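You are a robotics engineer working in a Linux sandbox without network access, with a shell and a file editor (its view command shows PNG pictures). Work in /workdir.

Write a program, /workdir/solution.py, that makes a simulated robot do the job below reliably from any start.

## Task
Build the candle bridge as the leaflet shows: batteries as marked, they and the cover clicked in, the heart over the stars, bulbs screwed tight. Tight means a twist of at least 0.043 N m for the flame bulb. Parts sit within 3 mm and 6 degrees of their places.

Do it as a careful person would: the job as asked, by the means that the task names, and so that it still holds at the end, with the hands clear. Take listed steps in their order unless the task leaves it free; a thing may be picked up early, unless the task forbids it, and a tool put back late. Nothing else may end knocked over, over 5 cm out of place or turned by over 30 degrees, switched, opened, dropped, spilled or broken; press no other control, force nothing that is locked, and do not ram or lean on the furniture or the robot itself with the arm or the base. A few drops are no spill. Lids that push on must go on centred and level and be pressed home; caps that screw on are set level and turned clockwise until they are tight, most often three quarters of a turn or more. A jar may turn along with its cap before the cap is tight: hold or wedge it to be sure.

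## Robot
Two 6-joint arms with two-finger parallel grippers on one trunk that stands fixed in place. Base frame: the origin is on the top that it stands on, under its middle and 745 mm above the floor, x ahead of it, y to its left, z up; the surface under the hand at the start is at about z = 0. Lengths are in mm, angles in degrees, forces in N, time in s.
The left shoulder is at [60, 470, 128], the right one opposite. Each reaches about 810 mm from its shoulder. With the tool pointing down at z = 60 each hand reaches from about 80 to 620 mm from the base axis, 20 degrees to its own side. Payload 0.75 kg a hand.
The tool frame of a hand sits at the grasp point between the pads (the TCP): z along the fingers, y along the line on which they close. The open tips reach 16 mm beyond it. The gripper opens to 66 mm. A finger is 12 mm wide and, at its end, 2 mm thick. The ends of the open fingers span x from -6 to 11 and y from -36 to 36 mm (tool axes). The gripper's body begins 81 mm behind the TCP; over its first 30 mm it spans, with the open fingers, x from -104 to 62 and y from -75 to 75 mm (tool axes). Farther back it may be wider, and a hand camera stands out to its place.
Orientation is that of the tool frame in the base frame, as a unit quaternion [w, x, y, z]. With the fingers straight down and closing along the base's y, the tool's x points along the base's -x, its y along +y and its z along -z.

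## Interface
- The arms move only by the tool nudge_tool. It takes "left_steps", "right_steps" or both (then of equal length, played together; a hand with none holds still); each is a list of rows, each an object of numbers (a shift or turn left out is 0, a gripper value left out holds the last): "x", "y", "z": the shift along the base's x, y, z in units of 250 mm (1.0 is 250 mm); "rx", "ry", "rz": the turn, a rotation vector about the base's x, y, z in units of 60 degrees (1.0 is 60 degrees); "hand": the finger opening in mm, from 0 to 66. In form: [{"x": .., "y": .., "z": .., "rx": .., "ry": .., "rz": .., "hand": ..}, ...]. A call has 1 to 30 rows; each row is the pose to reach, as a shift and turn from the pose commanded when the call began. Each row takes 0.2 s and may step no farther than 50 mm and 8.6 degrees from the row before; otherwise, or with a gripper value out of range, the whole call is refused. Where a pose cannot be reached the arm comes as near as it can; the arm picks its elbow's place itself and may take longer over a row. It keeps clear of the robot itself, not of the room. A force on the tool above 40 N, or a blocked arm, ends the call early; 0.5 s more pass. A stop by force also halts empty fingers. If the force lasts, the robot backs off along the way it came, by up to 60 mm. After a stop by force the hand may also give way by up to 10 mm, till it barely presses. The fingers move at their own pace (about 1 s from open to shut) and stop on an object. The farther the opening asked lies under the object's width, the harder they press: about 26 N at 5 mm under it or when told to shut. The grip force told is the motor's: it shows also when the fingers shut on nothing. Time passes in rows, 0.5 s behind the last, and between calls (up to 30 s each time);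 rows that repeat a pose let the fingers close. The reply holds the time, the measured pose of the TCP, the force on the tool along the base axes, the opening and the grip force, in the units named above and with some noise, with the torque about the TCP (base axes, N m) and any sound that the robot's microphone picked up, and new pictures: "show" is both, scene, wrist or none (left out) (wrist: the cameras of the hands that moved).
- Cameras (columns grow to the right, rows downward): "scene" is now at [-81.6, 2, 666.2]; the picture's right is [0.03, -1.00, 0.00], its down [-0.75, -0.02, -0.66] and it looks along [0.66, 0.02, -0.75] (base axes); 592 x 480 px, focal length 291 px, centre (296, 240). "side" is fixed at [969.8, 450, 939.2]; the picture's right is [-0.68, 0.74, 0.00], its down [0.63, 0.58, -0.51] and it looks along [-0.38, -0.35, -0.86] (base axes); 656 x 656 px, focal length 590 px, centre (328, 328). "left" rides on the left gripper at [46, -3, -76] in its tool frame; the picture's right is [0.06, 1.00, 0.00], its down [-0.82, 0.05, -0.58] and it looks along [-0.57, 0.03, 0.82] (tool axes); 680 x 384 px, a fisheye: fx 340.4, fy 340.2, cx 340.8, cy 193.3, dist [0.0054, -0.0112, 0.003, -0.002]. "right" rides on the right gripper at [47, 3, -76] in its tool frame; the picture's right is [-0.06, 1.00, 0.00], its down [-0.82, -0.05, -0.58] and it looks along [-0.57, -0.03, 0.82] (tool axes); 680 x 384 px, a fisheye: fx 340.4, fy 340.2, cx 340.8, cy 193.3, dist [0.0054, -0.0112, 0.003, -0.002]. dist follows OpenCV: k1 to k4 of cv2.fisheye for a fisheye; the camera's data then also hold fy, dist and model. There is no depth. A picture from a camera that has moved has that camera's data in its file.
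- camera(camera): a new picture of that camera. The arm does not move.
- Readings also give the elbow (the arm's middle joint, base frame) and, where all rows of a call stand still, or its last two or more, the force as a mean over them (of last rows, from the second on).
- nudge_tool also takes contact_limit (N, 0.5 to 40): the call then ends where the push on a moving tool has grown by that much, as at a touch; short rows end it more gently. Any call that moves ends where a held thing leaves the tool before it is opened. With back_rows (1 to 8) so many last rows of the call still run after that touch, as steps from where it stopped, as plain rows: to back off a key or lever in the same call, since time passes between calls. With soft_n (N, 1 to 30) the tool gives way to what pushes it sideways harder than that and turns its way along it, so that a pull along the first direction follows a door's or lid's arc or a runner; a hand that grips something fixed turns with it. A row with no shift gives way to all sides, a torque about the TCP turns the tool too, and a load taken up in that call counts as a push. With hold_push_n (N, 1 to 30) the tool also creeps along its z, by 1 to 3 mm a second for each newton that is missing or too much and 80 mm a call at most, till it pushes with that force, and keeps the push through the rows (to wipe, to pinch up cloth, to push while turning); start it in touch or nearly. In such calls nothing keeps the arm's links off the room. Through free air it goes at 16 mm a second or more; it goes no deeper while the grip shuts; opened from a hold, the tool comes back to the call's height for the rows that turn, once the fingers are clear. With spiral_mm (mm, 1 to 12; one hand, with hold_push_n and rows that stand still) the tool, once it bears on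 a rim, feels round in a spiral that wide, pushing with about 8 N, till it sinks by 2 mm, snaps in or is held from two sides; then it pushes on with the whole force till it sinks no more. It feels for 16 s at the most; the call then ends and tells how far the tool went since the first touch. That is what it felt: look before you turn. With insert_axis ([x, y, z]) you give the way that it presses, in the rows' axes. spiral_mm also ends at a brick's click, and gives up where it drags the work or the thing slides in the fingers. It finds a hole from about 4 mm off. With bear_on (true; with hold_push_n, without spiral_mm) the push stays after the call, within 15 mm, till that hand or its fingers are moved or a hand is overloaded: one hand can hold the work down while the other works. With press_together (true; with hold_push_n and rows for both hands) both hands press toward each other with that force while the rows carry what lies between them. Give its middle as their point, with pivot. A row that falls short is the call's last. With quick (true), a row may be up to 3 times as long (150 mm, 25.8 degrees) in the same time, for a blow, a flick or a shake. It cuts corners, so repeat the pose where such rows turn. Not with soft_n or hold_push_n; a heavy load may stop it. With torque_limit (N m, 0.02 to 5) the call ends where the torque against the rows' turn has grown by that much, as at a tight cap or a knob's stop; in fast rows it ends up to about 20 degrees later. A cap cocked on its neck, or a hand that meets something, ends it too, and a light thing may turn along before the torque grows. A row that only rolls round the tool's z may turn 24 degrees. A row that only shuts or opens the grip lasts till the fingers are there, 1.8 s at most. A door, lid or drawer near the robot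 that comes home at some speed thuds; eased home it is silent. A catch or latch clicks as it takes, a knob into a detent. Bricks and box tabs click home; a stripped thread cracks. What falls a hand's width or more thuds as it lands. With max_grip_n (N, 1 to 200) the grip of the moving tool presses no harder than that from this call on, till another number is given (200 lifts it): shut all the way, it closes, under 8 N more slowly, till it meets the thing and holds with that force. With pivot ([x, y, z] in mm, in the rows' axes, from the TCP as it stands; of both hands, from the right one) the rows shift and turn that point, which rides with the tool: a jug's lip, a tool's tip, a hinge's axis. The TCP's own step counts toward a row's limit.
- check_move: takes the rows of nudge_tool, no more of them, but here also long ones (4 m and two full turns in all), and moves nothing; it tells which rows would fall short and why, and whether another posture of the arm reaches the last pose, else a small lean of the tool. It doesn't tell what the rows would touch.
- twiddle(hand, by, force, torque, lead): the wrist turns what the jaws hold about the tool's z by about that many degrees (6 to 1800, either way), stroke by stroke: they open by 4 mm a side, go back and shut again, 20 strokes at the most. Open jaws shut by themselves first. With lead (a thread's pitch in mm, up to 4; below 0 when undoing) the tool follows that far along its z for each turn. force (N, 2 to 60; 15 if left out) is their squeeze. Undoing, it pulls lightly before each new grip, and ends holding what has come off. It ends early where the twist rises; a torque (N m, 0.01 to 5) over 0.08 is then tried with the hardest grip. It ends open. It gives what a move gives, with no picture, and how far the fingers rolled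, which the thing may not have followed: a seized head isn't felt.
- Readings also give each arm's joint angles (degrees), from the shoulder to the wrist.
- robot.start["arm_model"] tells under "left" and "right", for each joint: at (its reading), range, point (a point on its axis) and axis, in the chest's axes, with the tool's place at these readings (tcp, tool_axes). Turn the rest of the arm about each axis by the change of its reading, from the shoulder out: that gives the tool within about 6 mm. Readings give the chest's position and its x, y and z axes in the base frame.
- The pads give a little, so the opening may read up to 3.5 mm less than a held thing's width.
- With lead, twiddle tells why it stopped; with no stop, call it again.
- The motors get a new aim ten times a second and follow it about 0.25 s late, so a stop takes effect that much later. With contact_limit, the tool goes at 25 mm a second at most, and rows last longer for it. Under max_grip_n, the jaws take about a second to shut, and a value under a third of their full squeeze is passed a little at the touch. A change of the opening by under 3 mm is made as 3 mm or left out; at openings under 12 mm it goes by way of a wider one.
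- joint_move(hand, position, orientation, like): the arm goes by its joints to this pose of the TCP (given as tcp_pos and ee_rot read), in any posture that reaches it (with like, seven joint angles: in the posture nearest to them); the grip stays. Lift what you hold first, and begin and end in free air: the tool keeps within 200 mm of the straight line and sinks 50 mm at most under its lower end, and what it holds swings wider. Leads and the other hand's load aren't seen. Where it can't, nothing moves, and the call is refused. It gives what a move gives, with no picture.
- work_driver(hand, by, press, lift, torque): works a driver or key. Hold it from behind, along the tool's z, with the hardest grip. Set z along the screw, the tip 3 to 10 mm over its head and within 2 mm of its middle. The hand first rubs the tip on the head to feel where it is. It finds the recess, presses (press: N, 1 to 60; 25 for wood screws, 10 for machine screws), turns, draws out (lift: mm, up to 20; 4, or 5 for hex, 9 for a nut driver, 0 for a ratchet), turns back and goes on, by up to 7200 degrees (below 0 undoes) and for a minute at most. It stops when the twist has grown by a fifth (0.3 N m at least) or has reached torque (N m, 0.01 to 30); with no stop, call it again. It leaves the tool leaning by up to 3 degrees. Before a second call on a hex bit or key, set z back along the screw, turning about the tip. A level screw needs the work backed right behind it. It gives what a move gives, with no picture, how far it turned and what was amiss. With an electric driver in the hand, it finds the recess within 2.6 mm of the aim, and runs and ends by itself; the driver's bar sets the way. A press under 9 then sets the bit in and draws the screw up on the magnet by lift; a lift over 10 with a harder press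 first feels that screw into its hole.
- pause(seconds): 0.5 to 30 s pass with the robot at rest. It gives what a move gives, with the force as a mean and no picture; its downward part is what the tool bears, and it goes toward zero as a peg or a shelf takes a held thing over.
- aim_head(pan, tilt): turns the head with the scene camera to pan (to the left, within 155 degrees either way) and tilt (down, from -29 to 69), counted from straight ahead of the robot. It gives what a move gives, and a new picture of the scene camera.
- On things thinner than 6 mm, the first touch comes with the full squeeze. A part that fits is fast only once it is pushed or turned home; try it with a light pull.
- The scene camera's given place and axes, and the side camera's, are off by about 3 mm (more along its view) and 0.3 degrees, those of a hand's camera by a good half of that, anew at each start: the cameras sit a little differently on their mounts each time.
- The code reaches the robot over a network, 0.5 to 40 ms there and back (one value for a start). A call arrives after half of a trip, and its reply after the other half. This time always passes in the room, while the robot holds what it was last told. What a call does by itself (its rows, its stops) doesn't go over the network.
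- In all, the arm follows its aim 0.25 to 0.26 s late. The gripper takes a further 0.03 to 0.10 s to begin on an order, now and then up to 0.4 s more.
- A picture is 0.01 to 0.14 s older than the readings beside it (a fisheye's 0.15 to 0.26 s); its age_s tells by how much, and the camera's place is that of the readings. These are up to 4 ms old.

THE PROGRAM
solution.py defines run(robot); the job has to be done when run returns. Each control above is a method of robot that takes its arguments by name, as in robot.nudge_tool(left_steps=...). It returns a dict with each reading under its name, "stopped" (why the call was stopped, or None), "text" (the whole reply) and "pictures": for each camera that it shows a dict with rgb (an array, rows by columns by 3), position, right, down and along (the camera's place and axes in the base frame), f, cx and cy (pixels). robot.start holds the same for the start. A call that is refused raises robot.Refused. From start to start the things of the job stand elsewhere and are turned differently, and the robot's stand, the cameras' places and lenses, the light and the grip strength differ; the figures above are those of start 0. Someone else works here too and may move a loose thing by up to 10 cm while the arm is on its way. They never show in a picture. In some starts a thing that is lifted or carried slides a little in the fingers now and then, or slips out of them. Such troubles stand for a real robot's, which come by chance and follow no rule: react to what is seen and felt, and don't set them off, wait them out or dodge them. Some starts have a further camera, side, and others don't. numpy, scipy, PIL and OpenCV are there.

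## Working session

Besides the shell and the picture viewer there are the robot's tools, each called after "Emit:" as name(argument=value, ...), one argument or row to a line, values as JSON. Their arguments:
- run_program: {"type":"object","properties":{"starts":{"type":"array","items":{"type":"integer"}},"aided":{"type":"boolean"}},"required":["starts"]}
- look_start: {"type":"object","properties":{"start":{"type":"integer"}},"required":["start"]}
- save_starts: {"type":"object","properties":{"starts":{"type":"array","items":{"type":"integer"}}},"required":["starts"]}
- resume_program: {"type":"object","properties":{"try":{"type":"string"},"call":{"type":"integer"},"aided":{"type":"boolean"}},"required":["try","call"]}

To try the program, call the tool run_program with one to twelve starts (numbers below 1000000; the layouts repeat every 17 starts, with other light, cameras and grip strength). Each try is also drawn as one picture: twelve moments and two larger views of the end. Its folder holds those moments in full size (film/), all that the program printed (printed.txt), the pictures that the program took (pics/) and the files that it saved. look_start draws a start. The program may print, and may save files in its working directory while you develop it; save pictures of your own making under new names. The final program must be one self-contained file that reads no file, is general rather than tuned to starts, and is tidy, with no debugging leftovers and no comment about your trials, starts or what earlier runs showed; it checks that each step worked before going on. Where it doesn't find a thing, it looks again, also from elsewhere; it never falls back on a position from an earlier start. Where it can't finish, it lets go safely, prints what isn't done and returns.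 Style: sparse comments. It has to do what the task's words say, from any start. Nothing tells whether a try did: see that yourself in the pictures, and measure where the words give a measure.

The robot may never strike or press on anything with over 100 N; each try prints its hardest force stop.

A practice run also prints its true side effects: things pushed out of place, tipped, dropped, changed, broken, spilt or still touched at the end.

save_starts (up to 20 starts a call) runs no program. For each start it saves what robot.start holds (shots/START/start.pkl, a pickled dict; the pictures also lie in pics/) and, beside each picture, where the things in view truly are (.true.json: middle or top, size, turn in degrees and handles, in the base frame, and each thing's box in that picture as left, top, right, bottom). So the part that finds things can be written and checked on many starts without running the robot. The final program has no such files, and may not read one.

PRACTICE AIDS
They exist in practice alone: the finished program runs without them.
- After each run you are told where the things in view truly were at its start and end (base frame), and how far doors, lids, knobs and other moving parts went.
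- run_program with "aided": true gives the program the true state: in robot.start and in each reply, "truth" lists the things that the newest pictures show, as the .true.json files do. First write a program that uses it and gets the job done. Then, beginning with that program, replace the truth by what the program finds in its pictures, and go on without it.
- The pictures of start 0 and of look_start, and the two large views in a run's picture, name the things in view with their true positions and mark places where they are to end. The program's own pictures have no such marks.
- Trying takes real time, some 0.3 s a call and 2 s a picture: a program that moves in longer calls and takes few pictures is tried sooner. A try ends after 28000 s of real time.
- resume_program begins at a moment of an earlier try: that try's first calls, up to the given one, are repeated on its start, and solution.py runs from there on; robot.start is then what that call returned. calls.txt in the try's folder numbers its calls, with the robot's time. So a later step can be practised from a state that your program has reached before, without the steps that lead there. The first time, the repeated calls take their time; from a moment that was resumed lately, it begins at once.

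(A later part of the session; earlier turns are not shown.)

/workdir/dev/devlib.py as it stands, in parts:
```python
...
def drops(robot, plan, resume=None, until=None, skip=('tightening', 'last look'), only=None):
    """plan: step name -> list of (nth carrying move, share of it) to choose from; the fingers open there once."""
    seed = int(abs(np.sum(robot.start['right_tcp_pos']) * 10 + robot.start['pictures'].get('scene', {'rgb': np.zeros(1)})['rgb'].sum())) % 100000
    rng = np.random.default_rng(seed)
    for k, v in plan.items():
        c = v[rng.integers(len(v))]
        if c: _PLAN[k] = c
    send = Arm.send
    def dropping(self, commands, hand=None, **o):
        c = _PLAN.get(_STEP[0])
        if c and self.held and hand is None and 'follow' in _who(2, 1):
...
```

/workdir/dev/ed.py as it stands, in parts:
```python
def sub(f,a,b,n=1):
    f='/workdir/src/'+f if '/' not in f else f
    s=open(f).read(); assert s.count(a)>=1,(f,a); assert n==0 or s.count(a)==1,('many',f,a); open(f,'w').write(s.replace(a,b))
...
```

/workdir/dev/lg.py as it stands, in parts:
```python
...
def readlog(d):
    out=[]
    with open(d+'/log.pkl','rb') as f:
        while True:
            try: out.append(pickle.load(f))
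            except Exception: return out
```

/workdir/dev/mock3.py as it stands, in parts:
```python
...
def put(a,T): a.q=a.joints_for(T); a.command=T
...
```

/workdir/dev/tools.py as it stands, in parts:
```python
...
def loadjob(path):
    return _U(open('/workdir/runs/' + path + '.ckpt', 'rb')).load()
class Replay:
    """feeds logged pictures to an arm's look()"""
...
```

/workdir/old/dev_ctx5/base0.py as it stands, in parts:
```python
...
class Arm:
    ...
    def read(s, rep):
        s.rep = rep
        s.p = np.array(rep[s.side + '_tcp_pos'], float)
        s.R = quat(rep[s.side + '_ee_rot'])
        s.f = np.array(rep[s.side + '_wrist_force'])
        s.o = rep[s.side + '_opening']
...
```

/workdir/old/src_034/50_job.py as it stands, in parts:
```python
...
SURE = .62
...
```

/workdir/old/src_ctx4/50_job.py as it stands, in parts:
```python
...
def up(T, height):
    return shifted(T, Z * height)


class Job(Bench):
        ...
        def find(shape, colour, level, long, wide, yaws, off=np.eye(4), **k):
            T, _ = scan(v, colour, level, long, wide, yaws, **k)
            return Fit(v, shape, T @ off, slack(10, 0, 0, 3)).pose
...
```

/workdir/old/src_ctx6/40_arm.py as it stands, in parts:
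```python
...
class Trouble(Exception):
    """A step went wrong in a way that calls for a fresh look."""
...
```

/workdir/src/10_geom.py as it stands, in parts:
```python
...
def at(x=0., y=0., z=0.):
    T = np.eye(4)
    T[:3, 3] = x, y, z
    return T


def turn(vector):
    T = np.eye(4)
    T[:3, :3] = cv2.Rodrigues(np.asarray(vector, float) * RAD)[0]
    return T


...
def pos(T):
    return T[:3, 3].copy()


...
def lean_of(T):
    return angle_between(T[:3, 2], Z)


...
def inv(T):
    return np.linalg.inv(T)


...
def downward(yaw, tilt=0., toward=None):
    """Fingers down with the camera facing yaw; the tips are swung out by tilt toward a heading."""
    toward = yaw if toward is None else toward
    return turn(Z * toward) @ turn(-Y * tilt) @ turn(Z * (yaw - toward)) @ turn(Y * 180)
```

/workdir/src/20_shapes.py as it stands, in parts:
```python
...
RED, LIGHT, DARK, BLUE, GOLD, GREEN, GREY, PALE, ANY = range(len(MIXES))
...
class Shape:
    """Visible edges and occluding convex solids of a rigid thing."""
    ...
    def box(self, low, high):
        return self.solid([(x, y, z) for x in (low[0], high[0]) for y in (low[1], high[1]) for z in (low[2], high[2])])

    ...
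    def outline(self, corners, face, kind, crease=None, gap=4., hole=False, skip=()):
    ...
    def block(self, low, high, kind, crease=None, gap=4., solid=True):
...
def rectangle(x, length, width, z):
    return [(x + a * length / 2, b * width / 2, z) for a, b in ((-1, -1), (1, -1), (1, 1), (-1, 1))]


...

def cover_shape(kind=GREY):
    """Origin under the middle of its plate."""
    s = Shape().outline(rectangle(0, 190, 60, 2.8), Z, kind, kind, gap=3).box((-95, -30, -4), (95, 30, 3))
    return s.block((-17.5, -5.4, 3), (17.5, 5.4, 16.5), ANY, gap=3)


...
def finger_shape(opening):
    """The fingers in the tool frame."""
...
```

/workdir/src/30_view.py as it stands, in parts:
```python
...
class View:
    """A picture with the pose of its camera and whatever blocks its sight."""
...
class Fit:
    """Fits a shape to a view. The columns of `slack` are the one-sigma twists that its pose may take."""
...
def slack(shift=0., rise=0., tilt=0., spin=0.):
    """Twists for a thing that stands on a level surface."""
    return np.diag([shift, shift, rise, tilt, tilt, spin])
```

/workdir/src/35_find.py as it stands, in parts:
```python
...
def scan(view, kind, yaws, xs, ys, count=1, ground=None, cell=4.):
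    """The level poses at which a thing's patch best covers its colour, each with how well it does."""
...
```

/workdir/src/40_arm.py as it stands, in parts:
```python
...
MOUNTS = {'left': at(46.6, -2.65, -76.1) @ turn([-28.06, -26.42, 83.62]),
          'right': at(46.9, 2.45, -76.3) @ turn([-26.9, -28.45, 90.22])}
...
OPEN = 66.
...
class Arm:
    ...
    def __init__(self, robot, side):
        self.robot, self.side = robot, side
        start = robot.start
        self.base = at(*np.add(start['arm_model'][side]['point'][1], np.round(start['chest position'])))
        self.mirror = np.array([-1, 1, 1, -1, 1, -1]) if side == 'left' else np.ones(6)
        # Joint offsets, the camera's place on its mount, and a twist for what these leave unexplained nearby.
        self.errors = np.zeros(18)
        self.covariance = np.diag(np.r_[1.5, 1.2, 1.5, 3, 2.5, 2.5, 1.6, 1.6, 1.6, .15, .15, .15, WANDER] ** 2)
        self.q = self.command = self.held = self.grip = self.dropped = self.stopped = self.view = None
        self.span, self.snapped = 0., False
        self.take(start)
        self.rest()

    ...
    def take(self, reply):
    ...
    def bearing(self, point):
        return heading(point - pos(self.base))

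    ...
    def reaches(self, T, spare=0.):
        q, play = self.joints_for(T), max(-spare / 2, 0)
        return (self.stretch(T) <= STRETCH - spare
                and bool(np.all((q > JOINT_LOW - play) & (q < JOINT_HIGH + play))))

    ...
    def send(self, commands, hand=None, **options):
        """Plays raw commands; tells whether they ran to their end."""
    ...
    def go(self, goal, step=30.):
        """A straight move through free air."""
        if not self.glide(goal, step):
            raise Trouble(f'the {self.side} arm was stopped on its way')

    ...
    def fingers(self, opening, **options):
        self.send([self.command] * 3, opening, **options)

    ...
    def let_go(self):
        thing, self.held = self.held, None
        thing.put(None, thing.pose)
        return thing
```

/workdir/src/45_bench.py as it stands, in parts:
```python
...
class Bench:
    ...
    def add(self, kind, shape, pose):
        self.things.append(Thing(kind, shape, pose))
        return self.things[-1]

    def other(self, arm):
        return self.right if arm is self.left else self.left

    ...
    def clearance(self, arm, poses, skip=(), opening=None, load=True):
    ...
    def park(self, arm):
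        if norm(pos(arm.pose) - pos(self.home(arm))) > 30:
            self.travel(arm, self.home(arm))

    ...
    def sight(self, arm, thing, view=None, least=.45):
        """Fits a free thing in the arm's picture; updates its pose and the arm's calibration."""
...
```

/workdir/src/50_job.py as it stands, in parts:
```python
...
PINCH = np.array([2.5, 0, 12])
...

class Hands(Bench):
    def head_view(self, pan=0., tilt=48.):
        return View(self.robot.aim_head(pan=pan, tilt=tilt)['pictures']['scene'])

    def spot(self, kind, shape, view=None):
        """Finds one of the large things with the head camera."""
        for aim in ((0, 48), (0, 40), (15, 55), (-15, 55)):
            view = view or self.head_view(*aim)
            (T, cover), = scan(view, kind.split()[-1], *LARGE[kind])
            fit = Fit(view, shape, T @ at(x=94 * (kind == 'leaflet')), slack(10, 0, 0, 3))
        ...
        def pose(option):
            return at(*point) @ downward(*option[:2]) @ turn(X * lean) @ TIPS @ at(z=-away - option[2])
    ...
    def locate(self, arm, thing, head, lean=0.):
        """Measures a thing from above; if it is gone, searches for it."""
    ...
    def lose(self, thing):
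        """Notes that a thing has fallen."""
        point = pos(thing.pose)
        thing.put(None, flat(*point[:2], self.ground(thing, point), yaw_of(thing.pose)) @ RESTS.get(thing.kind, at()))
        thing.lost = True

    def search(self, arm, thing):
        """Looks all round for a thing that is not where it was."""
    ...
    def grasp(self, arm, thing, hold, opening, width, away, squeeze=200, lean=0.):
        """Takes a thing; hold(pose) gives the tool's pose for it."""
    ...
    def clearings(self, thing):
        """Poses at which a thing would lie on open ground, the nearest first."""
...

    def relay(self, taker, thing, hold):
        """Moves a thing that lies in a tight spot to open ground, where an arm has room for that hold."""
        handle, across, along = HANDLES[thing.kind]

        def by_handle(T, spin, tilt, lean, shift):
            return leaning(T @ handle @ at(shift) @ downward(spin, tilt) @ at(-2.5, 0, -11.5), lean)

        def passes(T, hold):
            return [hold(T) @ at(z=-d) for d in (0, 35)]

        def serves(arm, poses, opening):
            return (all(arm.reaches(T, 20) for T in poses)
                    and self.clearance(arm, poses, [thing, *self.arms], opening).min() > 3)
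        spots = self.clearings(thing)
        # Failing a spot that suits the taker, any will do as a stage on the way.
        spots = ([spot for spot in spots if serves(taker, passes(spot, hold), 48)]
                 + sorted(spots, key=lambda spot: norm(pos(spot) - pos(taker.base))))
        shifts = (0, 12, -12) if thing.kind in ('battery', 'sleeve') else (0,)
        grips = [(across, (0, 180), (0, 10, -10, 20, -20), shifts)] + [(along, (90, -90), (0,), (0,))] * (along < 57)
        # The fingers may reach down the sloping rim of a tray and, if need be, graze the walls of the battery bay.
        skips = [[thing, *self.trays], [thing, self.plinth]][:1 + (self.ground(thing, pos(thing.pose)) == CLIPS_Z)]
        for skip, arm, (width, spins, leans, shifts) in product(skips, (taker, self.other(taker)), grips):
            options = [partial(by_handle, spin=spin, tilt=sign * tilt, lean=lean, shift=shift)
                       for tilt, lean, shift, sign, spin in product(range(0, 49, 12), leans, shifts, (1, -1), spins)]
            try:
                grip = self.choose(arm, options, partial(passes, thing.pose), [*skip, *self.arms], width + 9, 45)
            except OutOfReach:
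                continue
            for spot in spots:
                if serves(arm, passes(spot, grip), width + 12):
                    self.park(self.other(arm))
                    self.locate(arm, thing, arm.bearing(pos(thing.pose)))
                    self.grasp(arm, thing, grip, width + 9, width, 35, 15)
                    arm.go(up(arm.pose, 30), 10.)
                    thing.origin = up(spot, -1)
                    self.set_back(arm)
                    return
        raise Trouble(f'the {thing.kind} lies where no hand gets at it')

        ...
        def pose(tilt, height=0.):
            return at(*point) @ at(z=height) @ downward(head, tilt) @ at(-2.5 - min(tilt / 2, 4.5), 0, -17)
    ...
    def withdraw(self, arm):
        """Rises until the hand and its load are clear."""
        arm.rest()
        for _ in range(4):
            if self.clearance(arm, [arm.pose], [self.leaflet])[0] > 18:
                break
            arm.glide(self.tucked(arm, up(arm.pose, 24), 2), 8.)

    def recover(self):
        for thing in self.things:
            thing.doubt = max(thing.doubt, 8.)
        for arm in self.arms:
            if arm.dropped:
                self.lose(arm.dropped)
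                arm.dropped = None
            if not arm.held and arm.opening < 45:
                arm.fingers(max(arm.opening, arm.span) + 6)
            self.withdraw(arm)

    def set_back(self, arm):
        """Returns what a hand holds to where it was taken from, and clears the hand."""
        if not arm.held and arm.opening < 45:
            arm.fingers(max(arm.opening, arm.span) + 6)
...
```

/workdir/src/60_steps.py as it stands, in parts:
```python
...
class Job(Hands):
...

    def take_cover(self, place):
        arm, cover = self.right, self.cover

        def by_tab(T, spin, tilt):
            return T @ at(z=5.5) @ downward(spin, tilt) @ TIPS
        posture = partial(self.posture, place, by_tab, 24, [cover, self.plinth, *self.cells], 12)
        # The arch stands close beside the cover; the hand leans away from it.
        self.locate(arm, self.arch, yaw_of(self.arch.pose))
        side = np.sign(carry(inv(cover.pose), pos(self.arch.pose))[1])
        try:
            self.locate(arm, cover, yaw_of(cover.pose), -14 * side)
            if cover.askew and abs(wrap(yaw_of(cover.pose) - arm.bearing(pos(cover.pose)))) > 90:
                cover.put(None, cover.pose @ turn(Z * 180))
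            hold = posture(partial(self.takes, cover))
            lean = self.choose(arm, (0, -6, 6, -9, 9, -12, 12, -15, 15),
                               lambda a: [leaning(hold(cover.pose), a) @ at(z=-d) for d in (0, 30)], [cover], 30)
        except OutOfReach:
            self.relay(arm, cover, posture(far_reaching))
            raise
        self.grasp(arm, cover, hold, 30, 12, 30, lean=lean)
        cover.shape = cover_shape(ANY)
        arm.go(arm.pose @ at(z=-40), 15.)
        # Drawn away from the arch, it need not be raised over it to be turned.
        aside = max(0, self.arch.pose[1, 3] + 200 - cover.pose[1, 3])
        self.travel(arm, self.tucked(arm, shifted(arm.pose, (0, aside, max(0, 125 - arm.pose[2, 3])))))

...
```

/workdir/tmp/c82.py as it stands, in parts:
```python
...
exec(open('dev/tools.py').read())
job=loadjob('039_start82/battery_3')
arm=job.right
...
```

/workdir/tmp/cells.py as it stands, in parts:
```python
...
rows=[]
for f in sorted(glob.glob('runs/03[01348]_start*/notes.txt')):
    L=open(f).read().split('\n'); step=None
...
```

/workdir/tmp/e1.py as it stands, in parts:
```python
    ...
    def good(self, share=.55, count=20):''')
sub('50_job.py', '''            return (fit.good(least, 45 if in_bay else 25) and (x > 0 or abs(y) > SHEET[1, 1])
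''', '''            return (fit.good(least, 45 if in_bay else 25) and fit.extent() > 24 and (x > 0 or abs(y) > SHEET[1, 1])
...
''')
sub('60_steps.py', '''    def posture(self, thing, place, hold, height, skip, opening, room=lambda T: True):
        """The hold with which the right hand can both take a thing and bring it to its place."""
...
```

View /workdir/tmp/a.png

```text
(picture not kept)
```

```bash
cd /workdir; sed -n 60,210p src/30_view.py; head -c 600 runs/041_start95/pics/209_right.json
```

```text
        uv = uv.astype(np.float32)
        return cv2.remap(image, uv[..., 0], uv[..., 1], cv2.INTER_LINEAR, borderMode=cv2.BORDER_REPLICATE)


class Fit:
    """Fits a shape to a view. The columns of `slack` are the one-sigma twists that its pose may take."""

    def __init__(self, view, shape, pose, slack, camera=True, search=True):
        self.view, self.shape, self.prior = view, shape, pose
        self.doubt = view.doubt if camera else np.zeros((6, 0))
        self.k = self.doubt.shape[1]
        self.slack = slack
        self.basis = np.c_[-lever(pos(pose) - pos(view.pose)) @ self.doubt, slack]
        self.z = np.zeros(self.basis.shape[1])
        self.information = np.zeros((len(self.z),) * 2)
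        self.seen = self.matched = self.weakest = 0
        best = None
        for z in self._starts() if search else [self.z]:
            self.z = z
            for reach in (7, 5, 3.5, 2.5, 2.5):
                self._refine(reach)
            merit = self.matched - .4 * self.seen - self.z @ self.z
            if best is None or merit > best[0]:
                best = merit, self.z, self.information, self.seen, self.matched, self.weakest
        _, self.z, self.information, self.seen, self.matched, self.weakest = best
        self.camera, self.pose = self._poses(self.z)
        self.share = self.matched / max(self.seen, 1)

    def _poses(self, z):
        return (twisted(self.view.pose, self.doubt @ z[:self.k]), twisted(self.prior, self.slack @ z[self.k:]))

    def _edges(self, z, everywhere=False):
        camera, pose = self._poses(z)
        T = inv(camera) @ pose
        p, out, kind = self.shape.edges(pos(inv(T)))
        q, out = carry(T, p), out @ T[:3, :3].T
        keep = self.view.inside(self.view.pixels(q), -30) if everywhere else self.view.clear(q)
        q, out, kind = q[keep], out[keep], kind[keep]
        R = camera[:3, :3]
        arm = (q - pos(T)) @ R.T
        basis = np.c_[-lever(pos(pose) - pos(camera)) @ self.doubt, self.slack]
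        moves = basis[None, :3] + np.cross(basis[3:].T[None] * RAD, arm[:, None]).transpose(0, 2, 1)
        return q, out, kind, np.einsum('ji,njk->nik', R, moves)

    def _starts(self):
        """Promising poses from a random search over the prior, narrowed in rounds."""
        view, rng = self.view, np.random.default_rng(0)
        q, out, kind, moves = self._edges(self.z, everywhere=True)
        if len(q) < 6:
            return [self.z]
        pick = rng.permutation(len(q))[:220]
        q, out, kind, moves = q[pick], out[pick], kind[pick], moves[pick]
        uv, mix = view.pixels(q), MIXES[np.where(kind == ANY, LIGHT, kind)]
        normal = unit(view.pixels(q + .2 * out) - uv)
        grid = np.stack(np.meshgrid(np.arange(0, view.rgb.shape[1], 4.), np.arange(0, view.rgb.shape[0], 4.)), -1)
        rays = view.rays(grid.reshape(-1, 2)) @ view.pose[:3, :3]
        usable = view.clear(rays * np.median(np.linalg.norm(q, axis=1))).reshape(grid.shape[:2]).astype(np.float32)
        sensitivity = (view.pixels(q[:, None] + .02 * moves.transpose(0, 2, 1)) - uv[:, None]) / .02
        gain, axes = np.linalg.eigh(np.einsum('nia,nja->ij', sensitivity, sensitivity) / len(q))
        gain = np.sqrt(np.maximum(gain, 1e-9))
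        if gain.max() < 1.5:
            return [self.z]

        def score(zs, blur):
            p = view.pixels(q + np.einsum('nik,sk->sni', moves, zs))
            gx, gy = (np.einsum('snc,nc->sn', view.sample(g, p), mix) for g in view.slopes(blur))
            rise = -(gx * normal[:, 0] + gy * normal[:, 1])
            rise = np.where(kind == ANY, abs(rise), rise)
            rise = np.clip((rise - .6 * abs(gx * normal[:, 1] - gy * normal[:, 0])) / .3, 0, 1)
            ok = view.sample(usable, p / 4) * view.inside(p)
            return (rise * ok + .25 * (1 - ok)).mean(1) - .004 * (zs * zs).sum(1)

        live = gain > .7
        zs = (rng.normal(size=(int(np.clip(60 * gain.max(), 300, 3000)), len(gain))) * 1.3 * live) @ axes.T
        starts = zs[:0]
        for blur, step in ((5., 7.), (5., 5.), (3., 3.5), (3., 2.5), (1.5, 2.), (1.5, 0.)):
            if blur > gain.max() and step:
                continue
            order = np.argsort(-score(zs, blur))
            starts = []
            for z in zs[order[:400]]:
                if len(starts) < 12 and all(norm((z - s) @ axes * gain) > 3 + step for s in starts):
                    starts.append(z)
            noise = rng.normal(size=(70 * len(starts), len(gain))) * np.minimum(step / gain, .8) * live
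            zs = np.vstack([starts, np.repeat(starts, 70, 0) + noise @ axes.T])
        return starts[:3]

    def _offsets(self, q, out, kind, reach):
        """How far out (px) the picture's edge lies from each model point, and how sure that is."""
        view = self.view
        t = np.arange(-reach - 4, reach + 4.1, .5)
        uv = view.pixels(q[:, None] + out[:, None] * (view.mm_per_px(q)[:, None] * t)[..., None])
        slope = -gaussian_filter1d(view.sample(view.log, uv), 1.5, axis=1, order=1) * 8
        rise = np.where(kind[:, None] == ANY, .5 * np.linalg.norm(slope, axis=2),
                        np.einsum('ntc,nc->nt', slope, MIXES[kind]))
        peak = (rise[:, 8:-8] >= rise[:, 7:-9]) & (rise[:, 8:-8] >= rise[:, 9:-7])
        merit = np.minimum(rise[:, 8:-8], .5) * peak * np.exp(-.5 * (t[8:-8] / reach) ** 2)
        rows, i = np.arange(len(q)), merit.argmax(1) + 8
        strength = np.where(merit.max(1) > 0, rise[rows, i], 0)

        # The edge lies where the colour changes fastest between the colours on its two sides.
        colour = view.sample(view.rgb, uv)
        change = unit(colour[rows, i + 5] - colour[rows, i - 5])
        steep = gaussian_filter1d(np.einsum('ntc,nc->nt', colour, change), 2., order=1)
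        i = i - 3 + steep[rows[:, None], i[:, None] + np.arange(-3, 4)].argmax(1)
        a, b, c = steep[rows, i - 1], steep[rows, i], steep[rows, i + 1]
        offset = t[i] + .25 * np.clip((a - c) / np.minimum(a - 2 * b + c, -1e-6), -1, 1)
        return offset, np.clip((strength - .05) / .1, 0, 1)

    def _refine(self, reach):
        q, out, kind, moves = self._edges(self.z)
        self.seen, self.matched = len(q), 0
        if len(q) < 4:
            return
        offset, sure = self._offsets(q, out, kind, reach)
        J = np.einsum('ni,nik->nk', out, moves) / self.view.mm_per_px(q)[:, None]
        step, spread = np.zeros(len(self.z)), reach / 4
        for _ in range(6):
            miss = offset - J @ step
            weight = sure / (1 + (miss / spread) ** 2) ** 2 / (1.5 * spread) ** 2
            self.information = J.T @ (weight[:, None] * J)
            step = np.linalg.solve(self.information + np.eye(len(step)), J.T @ (weight * offset) - self.z)
        self.z = self.z + step
        miss = abs(offset - J @ step)
        good = (sure > .3) & (miss < 1.2)
        self.matched = int(good.sum())
        # The share of matches among the edges that face the direction which is worst borne out.
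        facing = (out @ self.view.pose[:3, :3].T @ spokes(Z, 16).T) ** 4
        self.weakest = ((good @ facing + .5) / (facing.sum(0) + 1)).min()

    def spread(self):
        """The one-sigma twists that remain of the pose as the camera sees it."""
        return self.basis @ np.linalg.cholesky(np.linalg.inv(self.information + np.eye(len(self.z))))

    def lining(self):
        """The picture's colours just inside the fitted edges."""
        q, out, _, _ = self._edges(self.z)
        return self.view.sample(self.view.log, self.view.pixels(q - 2 * out)[None]) if len(q) else np.zeros((1, 3))

    def extent(self):
        """On how many separate spots of the picture the fitted edges fall."""
        return len(np.unique(self.view.pixels(self._edges(self.z)[0]) // 2, axis=0))

    def good(self, share=.55, count=20):
        return self.share >= share and self.matched >= count


def slack(shift=0., rise=0., tilt=0., spin=0.):
    """Twists for a thing that stands on a level surface."""
    return np.diag([shift, shift, rise, tilt, tilt, spin])

{"position": [389.7, -6.7, 116.6], "right": [0.4694, 0.8776, 0.0973], "down": [0.4607, -0.3374, 0.8209], "along": [0.7532, -0.3405, -0.5628], "f": 340.4, "cx": 340.8, "cy": 193.3, "fy": 340.2, "dist": [0.0054, -0.0112, 0.003, -0.002], "model": "fisheye", "age_s": 0.197}
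```

```bash
cd /workdir; sed -n 1,59p src/30_view.py | grep -n "def \|picture\[" ; cat > tmp/tab.py <<'E'
import sys; sys.path.insert(0,'dev')
exec(open('dev/tools.py').read())
def load(p):
    d=json.load(open(p[:-4]+'.json')); d['rgb']=cv2.imread(p)[:,:,::-1].copy(); v=View(d)
    v.blocker=Shape().add(finger_shape(66),inv(MOUNTS['right'])); return v
def under(kind): return Shape().outline(rectangle(0,187,58,-3),-Z,kind,kind,gap=3).box((-95,-30,-3),(95,30,3))
def best(v,centre):
    (T,c),=scan(v,'cover',np.arange(-90,90,5),centre[0]+np.array([-70,70]),centre[1]+np.array([-70,70]))
    out={}
    for nm,sh,R in (('up',cover_shape(GREY),at(z=4)),('upA',cover_shape(ANY),at(z=4)),('dn',under(GREY),at(z=16.5)@turn(X*180)),('dnA',under(ANY),at(z=16.5)@turn(X*180))):
        f=Fit(v,sh,T@R,slack(10,8,10,12),camera=False); out[nm]=f
    f=out['up']; t=Fit(v,Shape().block((-17.5,-5.4,3),(17.5,5.4,16.5),ANY,gap=3),f.pose,slack(1,1,1,1),camera=False)
    return ' '.join('%s %d/%d z%.0f l%.0f'%(k,f.matched,f.seen,f.pose[2,3],lean_of(f.pose)) for k,f in out.items())+' TAB %d/%d'%(t.matched,t.seen)
for n in (202,204,206,209,239,241,269,271,300,302,305): print(n,best(load('runs/041_start95/pics/%03d_right.png'%n),(490,-20)))
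for s in (87,88,89,90,91,92,93,94,95,96,97,98):
    fs=sorted(glob.glob(f'runs/041_start{s}/pics/*_right.json'),key=lambda p:int(p.split('/')[-1].split('_')[0]))
    k=0
    for p in fs:
        d=json.load(open(p)); x,y,z=d['position']
        if x>480 and -275<y<-190 and z<230 and d['along'][0]<-.15 and k<2: k+=1; print(s,p[-14:-11],best(load(p[:-5]+'.png'),(480,-260)))
E
python3 tmp/tab.py
```

```text
7:    def __init__(self, picture):
8:        self.rgb = picture['rgb'].astype(np.float32)
9:        u, _, v = np.linalg.svd(np.c_[picture['right'], picture['down'], picture['along']])
10:        self.pose = at(*picture['position'])
12:        self.f = np.array([picture['f'], picture.get('fy', picture['f'])])
13:        self.centre = np.array([picture['cx'], picture['cy']]) - .5
20:    def _bend(self, t):
23:    def pixels(self, q):
30:    def project(self, points):
33:    def mm_per_px(self, q):
36:    def rays(self, uv):
44:    def inside(self, uv, rim=4):
49:    def clear(self, q):
53:    def slopes(self, blur):
59:    def sample(self, image, uv):
202 up 85/184 z11 l2 upA 145/184 z11 l1 dn 89/145 z15 l177 dnA 135/145 z13 l171 TAB 0/36
204 up 63/162 z5 l5 upA 91/169 z15 l3 dn 62/122 z15 l177 dnA 121/128 z17 l178 TAB 0/36
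206 up 31/149 z5 l4 upA 109/140 z12 l1 dn 52/107 z19 l178 dnA 107/109 z15 l179 TAB 0/36
209 up 64/135 z15 l2 upA 112/135 z15 l2 dn 55/111 z18 l178 dnA 109/111 z18 l178 TAB 0/21
239 up 50/172 z13 l4 upA 123/162 z17 l1 dn 41/147 z20 l178 dnA 119/122 z20 l179 TAB 0/21
241 up 50/132 z15 l1 upA 107/131 z15 l2 dn 41/128 z18 l174 dnA 104/107 z18 l178 TAB 0/21
269 up 49/156 z14 l10 upA 121/161 z17 l1 dn 48/142 z19 l178 dnA 104/129 z17 l167 TAB 0/21
271 up 37/162 z16 l2 upA 118/173 z18 l8 dn 37/162 z18 l179 dnA 114/141 z20 l172 TAB 4/21
300 up 58/160 z13 l10 upA 123/163 z17 l1 dn 50/148 z19 l178 dnA 108/132 z16 l165 TAB 0/21
302 up 80/158 z12 l1 upA 128/158 z12 l2 dn 81/126 z15 l178 dnA 130/132 z14 l175 TAB 0/29
305 up 78/148 z14 l2 upA 120/156 z4 l2 dn 74/107 z18 l178 dnA 115/115 z8 l178 TAB 0/36
87 168 up 118/155 z4 l3 upA 70/179 z3 l14 dn 97/115 z11 l178 dnA 64/148 z12 l164 TAB 21/36
87 170 up 98/175 z5 l6 upA 109/187 z6 l1 dn 94/146 z10 l179 dnA 99/149 z10 l179 TAB 10/36
88 169 up 101/153 z1 l3 upA 73/181 z2 l14 dn 97/111 z10 l176 dnA 68/142 z14 l163 TAB 16/36
88 171 up 91/166 z8 l2 upA 62/171 z10 l12 dn 87/149 z13 l177 dnA 79/144 z20 l172 TAB 0/21
89 173 up 116/151 z9 l1 upA 73/178 z9 l10 dn 72/137 z16 l180 dnA 68/136 z16 l169 TAB 25/36
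89 175 up 105/134 z8 l3 upA 63/170 z17 l6 dn 83/137 z14 l178 dnA 58/128 z20 l173 TAB 12/21
90 168 up 126/148 z8 l2 upA 67/159 z13 l16 dn 88/108 z14 l177 dnA 65/125 z19 l164 TAB 30/36
90 170 up 85/159 z7 l3 upA 59/169 z12 l4 dn 84/141 z11 l177 dnA 59/133 z16 l179 TAB 1/21
91 181 up 122/151 z10 l2 upA 75/182 z8 l7 dn 75/143 z16 l180 dnA 75/155 z14 l167 TAB 32/36
91 183 up 83/162 z-2 l12 upA 105/185 z8 l2 dn 99/145 z11 l177 dnA 105/145 z11 l178 TAB 2/21
92 198 up 77/163 z12 l5 upA 74/181 z10 l8 dn 75/140 z18 l177 dnA 72/141 z22 l170 TAB 0/36
92 200 up 82/180 z0 l10 upA 67/176 z13 l11 dn 80/149 z8 l167 dnA 61/135 z17 l169 TAB 2/31
93 189 up 120/148 z14 l6 upA 66/180 z19 l10 dn 75/140 z19 l176 dnA 59/138 z22 l174 TAB 33/36
93 191 up 100/188 z12 l4 upA 90/202 z11 l6 dn 99/150 z14 l174 dnA 103/147 z14 l174 TAB 2/36
94 226 up 76/162 z8 l4 upA 76/182 z5 l10 dn 71/146 z16 l178 dnA 70/138 z13 l169 TAB 3/36
94 228 up 90/166 z12 l3 upA 110/190 z14 l2 dn 83/140 z10 l167 dnA 105/142 z17 l178 TAB 0/21
95 170 up 90/151 z10 l6 upA 70/181 z15 l8 dn 76/162 z18 l178 dnA 74/149 z19 l173 TAB 7/21
95 172 up 97/195 z14 l1 upA 107/187 z13 l3 dn 91/151 z17 l177 dnA 78/162 z23 l177 TAB 1/36
96 218 up 131/147 z8 l0 upA 62/170 z5 l19 dn 76/139 z14 l179 dnA 66/141 z16 l168 TAB 34/36
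96 220 up 94/162 z7 l7 upA 101/189 z9 l0 dn 100/154 z12 l178 dnA 101/151 z12 l179 TAB 4/36
97 172 up 81/150 z9 l6 upA 61/182 z11 l14 dn 76/141 z17 l179 dnA 63/142 z15 l167 TAB 4/21
97 174 up 93/160 z12 l3 upA 66/170 z8 l11 dn 95/144 z15 l178 dnA 101/145 z15 l178 TAB 3/21
98 170 up 83/152 z5 l5 upA 71/182 z13 l12 dn 79/141 z13 l177 dnA 71/162 z16 l170 TAB 7/21
98 172 up 115/135 z8 l2 upA 70/166 z8 l15 dn 99/109 z12 l179 dnA 83/134 z21 l172 TAB 13/21
```

```bash
cd /workdir; python3 - <<'E'
import sys; sys.path.insert(0,'dev')
from ed import sub
sub('20_shapes.py','''def cover_shape(kind=GREY):
    """Origin under the middle of its plate."""
    s = Shape().outline(rectangle(0, 190, 60, 2.8), Z, kind, kind, gap=3).box((-95, -30, -4), (95, 30, 3))
    return s.block((-17.5, -5.4, 3), (17.5, 5.4, 16.5), ANY, gap=3)
''','''def tab_shape():
    return Shape().block((-17.5, -5.4, 3), (17.5, 5.4, 16.5), ANY, gap=3)


def cover_shape(kind=GREY):
    """Origin under the middle of its plate."""
    s = Shape().outline(rectangle(0, 190, 60, 2.8), Z, kind, kind, gap=3).box((-95, -30, -4), (95, 30, 3))
    return s.outline(rectangle(0, 186, 57, -3.8), -Z, kind, kind, gap=3).add(tab_shape())
''')
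sub('40_arm.py','self.span, self.snapped = 0., False','self.span, self.snapped, self.relaying = 0., False, False')
sub('40_arm.py','self.send([self.command] * 3, opening, **options)','self.send([self.command] * 3, min(opening, OPEN), **options)')
sub('40_arm.py','thing, self.held = self.held, None','thing, self.held, self.relaying = self.held, None, False')
sub('50_job.py','''class Hands(Bench):
''','''def approach(T, hold):
    return [hold(T) @ at(z=-d) for d in (0, 35)]


class Hands(Bench):
''')
sub('50_job.py','''    def relay(self, taker, thing, hold):
''','''    def serves(self, arm, thing, poses, opening):
        return (all(arm.reaches(T, 20) for T in poses)
                and self.clearance(arm, poses, [thing, *self.arms], opening).min() > 3)

    def move(self, arm, thing, hold, width, goal):
        self.park(self.other(arm))
        self.locate(arm, thing, arm.bearing(pos(thing.pose)))
        self.grasp(arm, thing, hold, width + 9, width, 35, 15)
        thing.origin, arm.relaying = goal, True
        arm.go(up(arm.pose, 30), 10.)
        self.set_back(arm)

    def relay(self, taker, thing, hold):
''')
sub('50_job.py','''at(-2.5, 0, -11.5), lean)

        def passes(T, hold):
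            return [hold(T) @ at(z=-d) for d in (0, 35)]

        def serves(arm, poses, opening):
            return (all(arm.reaches(T, 20) for T in poses)
                    and self.clearance(arm, poses, [thing, *self.arms], opening).min() > 3)
''','''at(-2.5, 0, -11.5), lean)
''')
sub('50_job.py','if serves(taker, passes(spot, hold), 48)]','if self.serves(taker, thing, approach(spot, hold), 48)]')
sub('50_job.py','partial(passes, thing.pose), [*skip, *self.arms], width + 9, 45)','partial(approach, thing.pose), [*skip, *self.arms], width + 9, 45)')
sub('50_job.py','''                if serves(arm, passes(spot, grip), width + 12):
                    self.park(self.other(arm))
                    self.locate(arm, thing, arm.bearing(pos(thing.pose)))
                    self.grasp(arm, thing, grip, width + 9, width, 35, 15)
                    arm.go(up(arm.pose, 30), 10.)
                    thing.origin = up(spot, -1)
                    self.set_back(arm)
                    return
''','''                if self.serves(arm, thing, approach(spot, grip), width + 12):
                    return self.move(arm, thing, grip, width, up(spot, -1))
''')
sub('50_job.py','''            self.withdraw(arm)

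    def set_back''','''            self.withdraw(arm)
            if arm.relaying:
                self.set_back(arm)

    def set_back''')
sub('60_steps.py','''    def take_cover(self, place):
''','''    def turn_cover(self):
        """Takes the overturned cover by its edges, leans it on one end and lets it tip right side up."""
        cover, spots = self.cover, self.clearings(self.cover)

        def by_edges(T, end, tilt):
            return T @ turn(Z * end) @ at(-60, 0, 4) @ turn(X * 180) @ downward(180, -tilt) @ at(*-PINCH)
        for tilt, arm, end in product((40, 30, 20), (self.right, self.left), (0, 180)):
            hold = partial(by_edges, end=end, tilt=tilt)
            if not self.serves(arm, cover, approach(cover.pose, hold), OPEN):
                continue
            for pitch, spot in product((50, 60, 70), spots):
                goal = spot @ at(95, 0, -2) @ turn(Y * pitch) @ at(-95, 0, 4) @ turn(Z * end)
                if self.serves(arm, cover, [up(hold(goal), z) for z in (0, 30, 90)], OPEN):
                    self.move(arm, cover, hold, 60, goal)
                    cover.put(None, spot)
                    return self.lose(cover)
        raise Trouble('the cover lies where no hand gets at it')

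    def take_cover(self, place):
''')
sub('60_steps.py','''-14 * side)
''','''-14 * side)
            if cover.askew and lean_of(cover.pose) < 90:
                if Fit(arm.view, tab_shape(), cover.pose, slack(1, 1, 1, 1), camera=False).share < .2:
                    cover.put(None, cover.pose @ at(z=-1) @ turn(X * 180))
            if lean_of(cover.pose) > 90:
                self.turn_cover()
                raise Trouble('the cover lay upside down')
''')
E
cat > tmp/tab2.py <<'E'
import sys; sys.path.insert(0,'dev')
exec(open('dev/tools.py').read())
import re
for d in sorted(glob.glob('runs/03[1489]_start*')):
    run=d[5:]
    if not os.path.exists(d+'/battery_3.ckpt'): continue
    t=open(d+'/notes.txt').read(); t=t[t.find('STEP cover'):]
    m=re.search(r'(\d+)    fit \d+ fit<sight<locate',t)
    if 'STEP cover' not in t or not m: continue
    job=loadjob(run+'/battery_3'); arm=job.right; job.cover.shape=cover_shape(); arm.robot=Replay()
    for i,(n,k,r) in enumerate(readlog(d)):
        if r and 'right_tcp_pos' in r and i>job._call: arm.take(r)
        if i==int(m[1]):
            arm.robot.rep=r; f=job.sight(arm,job.cover,least=SURE)
            if f: g=Fit(arm.view,tab_shape(),job.cover.pose,slack(1,1,1,1),camera=False); print('%.2f'%g.share,end=' ',flush=True)
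            break
E
time python3 tmp/tab2.py; cat dev/mock3.py
```

```text
"""Kinematic dry run: perfect arms, fits that return their prior.  mock.py layouts [-v] [-p dx]"""
import sys; sys.path.insert(0,'/workdir/dev')
import tools; from tools import *
G=vars(tools); np.set_printoptions(precision=0)
L=pickle.load(open('/workdir/tmp/layouts.pkl','rb')); START=pickle.load(open('/workdir/shots/0/start.pkl','rb'))
V='-v' in sys.argv; DX=float(sys.argv[sys.argv.index('-p')+1]) if '-p' in sys.argv else 0
SEED=int(sys.argv[sys.argv.index('-s')+1]) if '-s' in sys.argv else 0
def who(k=2,n=2):
    f=sys._getframe(k); o=[]
    while f and len(o)<n:
        if f.f_code.co_name not in('<lambda>','fit','<listcomp>','<genexpr>'): o.append(f.f_code.co_name)
        f=f.f_back
    return '<'.join(o)
class Robot:
    start=START
    class Refused(Exception): pass
    def camera(s,camera): return {'pictures':START['pictures']}
    def aim_head(s,**k): return {'pictures':START['pictures']}
S={}
def note(*a): S['notes'].append(' '.join(map(str,a)))
def finit(s,view,shape,pose,slack,camera=True,search=True):
    s.view,s.shape,s.prior,s.slack=view,shape,pose,slack; s.doubt=view.doubt if camera else np.zeros((6,0)); s.k=s.doubt.shape[1]
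    s.basis=np.c_[-lever(pos(pose)-pos(view.pose))@s.doubt,slack]; s.z=np.zeros(s.basis.shape[1]); s.information=np.eye(len(s.z))
    s.seen=len(s._edges(s.z)[0]); s.matched=int(.8*s.seen); s.share=s.weakest=.8; s.camera,s.pose=view.pose,pose
    w=who(2,2)
    if 'check_thread' in w and S.pop('shift',0): s.pose=up(pose,7); S['turn']=0; note('OUT')
    if V or s.seen<25: note('seen',w,s.seen)
Fit.__init__=finit
G['contrast']=lambda v,m,T,a,b:(note('hidden',who()) if min(v.clear(carry(inv(v.pose)@T,p)).mean() for p in(a,b))<.9 else None,1.)[1]
def put(a,T): a.q=a.joints_for(T); a.command=T
def follow(a,poses):
    job=S['job']; S['rows']+=len(poses)+5
    if not all(a.reaches(T,-5) for T in poses): note('UNREACH',who(2,3),max(a.stretch(T) for T in poses).__round__(),a.joints_for(poses[-1]))
    w=who(2,3)
    if w.startswith('travel'):
        c=job.clearance(a,poses)
        if a.held and a.held.kind in('cover','arch','battery'): note(a.held.kind+' z',max(T[2,3] for T in poses).round(),'c',c.min().round())
        if V or c.min()<3 or 'face' in w and c[-1]<25: note('clear',w,'%.0f end %.0f'%(c.min(),c[-1]),*(['stretch %.0f'%a.stretch(poses[-1]),a.joints_for(poses[-1])] if V else []))
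    put(a,poses[-1]); return True
def fingers(a,o,**k):
    if o==0:
        f=sys._getframe(1).f_locals; o=f.get('width',19.4)-1
    a.opening=o
def bear(a,T,force,rows=3):
    if force>=8: a.snapped=True
    return True
def roll(a,x):
    a.q=a.q+np.r_[0,0,0,0,0,x]; S['rows']+=5+abs(x)/8
    if abs(a.q[5])>174: note('ROLL LIMIT',a.q[5].round())
    if a.opening<21:
        S['turn']+=x
        if '-o' in sys.argv and not S.get('out'): S['out']=1; S['shift']=1
Arm.follow=follow; Arm.settle=lambda a,T,*x,**k:put(a,T); Arm.fingers=fingers; Arm.bear=bear; Arm.roll=roll; Arm.rest=lambda a:None
Arm.find_fingertips=lambda a:None; Arm.twist=property(lambda a:.14 if S['turn']>1080 else .035)
def spot(j,kind,shape,view=None):
    old=[t for t in j.things if t.kind==kind]
    return old[0].pose if old else shifted(S['L'][{'plinth':'P','left tray':'L','right tray':'R','leaflet':'F'}[kind]],(DX*(kind=='plinth'),0,0))
Hands.spot=spot
def search(j,arm,t):
    if t.kind=='plinth': return
    t.put(None,flat(*pos(t.pose)[:2],0,rng.uniform(0,360))@RESTS.get('fallen '+t.kind,RESTS.get(t.kind))); t.askew=True; note('found',pos(t.pose))
Hands.search=search
_choose=Bench.choose
def choose(j,arm,*a,**k):
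    r=_choose(j,arm,*a,**k); w=who(2,1)
    if w not in('overlook','peer'): note(w[:6],list(r.keywords.values()) if isinstance(r,partial) else (pos(r) if np.ndim(r)==2 else r))
    return r
Bench.choose=choose
_stroke=Job.stroke
def stroke(j,arm,length,free):
    if free>=THREAD-181: note(arm.side,'stroke',round(length),'tilt',round(180-lean_of(arm.pose)))
    return _stroke(j,arm,length,free)
Job.stroke=stroke

import copy,io,contextlib
def free(job,t,T,m=0):
    pts=carry(T,np.vstack(t.shape.corners)); pts=np.vstack([pts,(pts+pts.mean(0))/2])
    return job.obstacles(job.left,[t,*job.arms],pts,50).gap(pts).min()>m
def lie(job,t,p,yaw): return flat(*p[:2],job.ground(t,np.r_[p[:2],0]),yaw)@RESTS[t.kind]
def sample(job,t,how):
    P=job.plinth.pose; R=job.trays[1].pose
    while True:
        flip=180*rng.integers(2)
        if how=='wall': T=lie(job,t,carry(P,(rng.uniform(-140,150),-51.4,0)),yaw_of(P)+flip)
        elif how=='rim':
            k=rng.integers(3)
            T=lie(job,t,carry(R,[(rng.uniform(-120,120),125+9,0),(rng.uniform(-120,120),125-21,0),(-170+21,rng.uniform(30,90),0)][k]),yaw_of(R)+flip+90*(k==2))
        elif how=='twin':
            o=job.cells[2 if t is job.cells[1] or rng.integers(2) else 1]; T=o.pose@at(rng.uniform(-12,12),26.4*rng.choice([-1,1]))@turn(Z*flip)
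        else:
            p=pos(t.pose)+(pos(P)-pos(t.pose))*rng.uniform(0,1)+rng.normal(size=3)*30+(40,0,0); T=lie(job,t,p,rng.uniform(0,360))
        if free(job,t,T) and T[0,3]>P[0,3]+30: return T
for n in map(int,sys.argv[1].split(',')):
    rng=np.random.default_rng(n+100*SEED); S.update(L=L[n],rows=0,notes=[],turn=0); job=S['job']=Job(Robot())
    for a in job.arms: a.errors[:6]=rng.normal(size=6)*[1,.6,.8,2,1.5,1.5]; a.covariance*=.01
    out=[]
    for name,step in job.steps():
        if name=='heart': break
        if name.split()[0] in('battery','cover'):
            for how in (['any']*12 if name=='cover' else ['wall','twin'] if name[-1]=='2' else []):
                j=copy.deepcopy(job); S['job']=j; S['notes']=[]
                t=j.cover if name=='cover' else j.cells[int(name[-1])-1]
                t.put(None,sample(j,t,how)); t.askew=True; T=t.pose; t0=time.time()
                with contextlib.redirect_stdout(io.StringIO()) as txt: ok=j.attempt(name,dict(j.steps())[name],4)
                k=txt.getvalue().count('\n')
                out.append('%s%s:%s'%(name[0]+name[-1],how[0],k if ok else 'FAIL'))
                if not ok: print('  ',n,name,how,pos(T),round(yaw_of(T)),set(txt.getvalue().split('\n')),S['notes'][-3:])
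            S['job']=job
        job.attempt(name,step,3)
    print(n,' '.join(out),flush=True)Traceback (most recent call last):
  File "/workdir/tmp/tab2.py", line 14, in <module>
    arm.robot.rep=r; f=job.sight(arm,job.cover,least=SURE)
                       ~~~~~~~~~^^^^^^^^^^^^^^^^^^^^^^^^^^
  File "/workdir/src/45_bench.py", line 149, in sight
    give = slack(thing.doubt, 7, 6, 6) if thing.askew else slack(thing.doubt, .2, .05, thing.doubt / 3)
                                          ^^^^^^^^^^^
AttributeError: 'Thing' object has no attribute 'askew'

real	0m0.947s
user	0m0.625s
sys	0m0.187s
```

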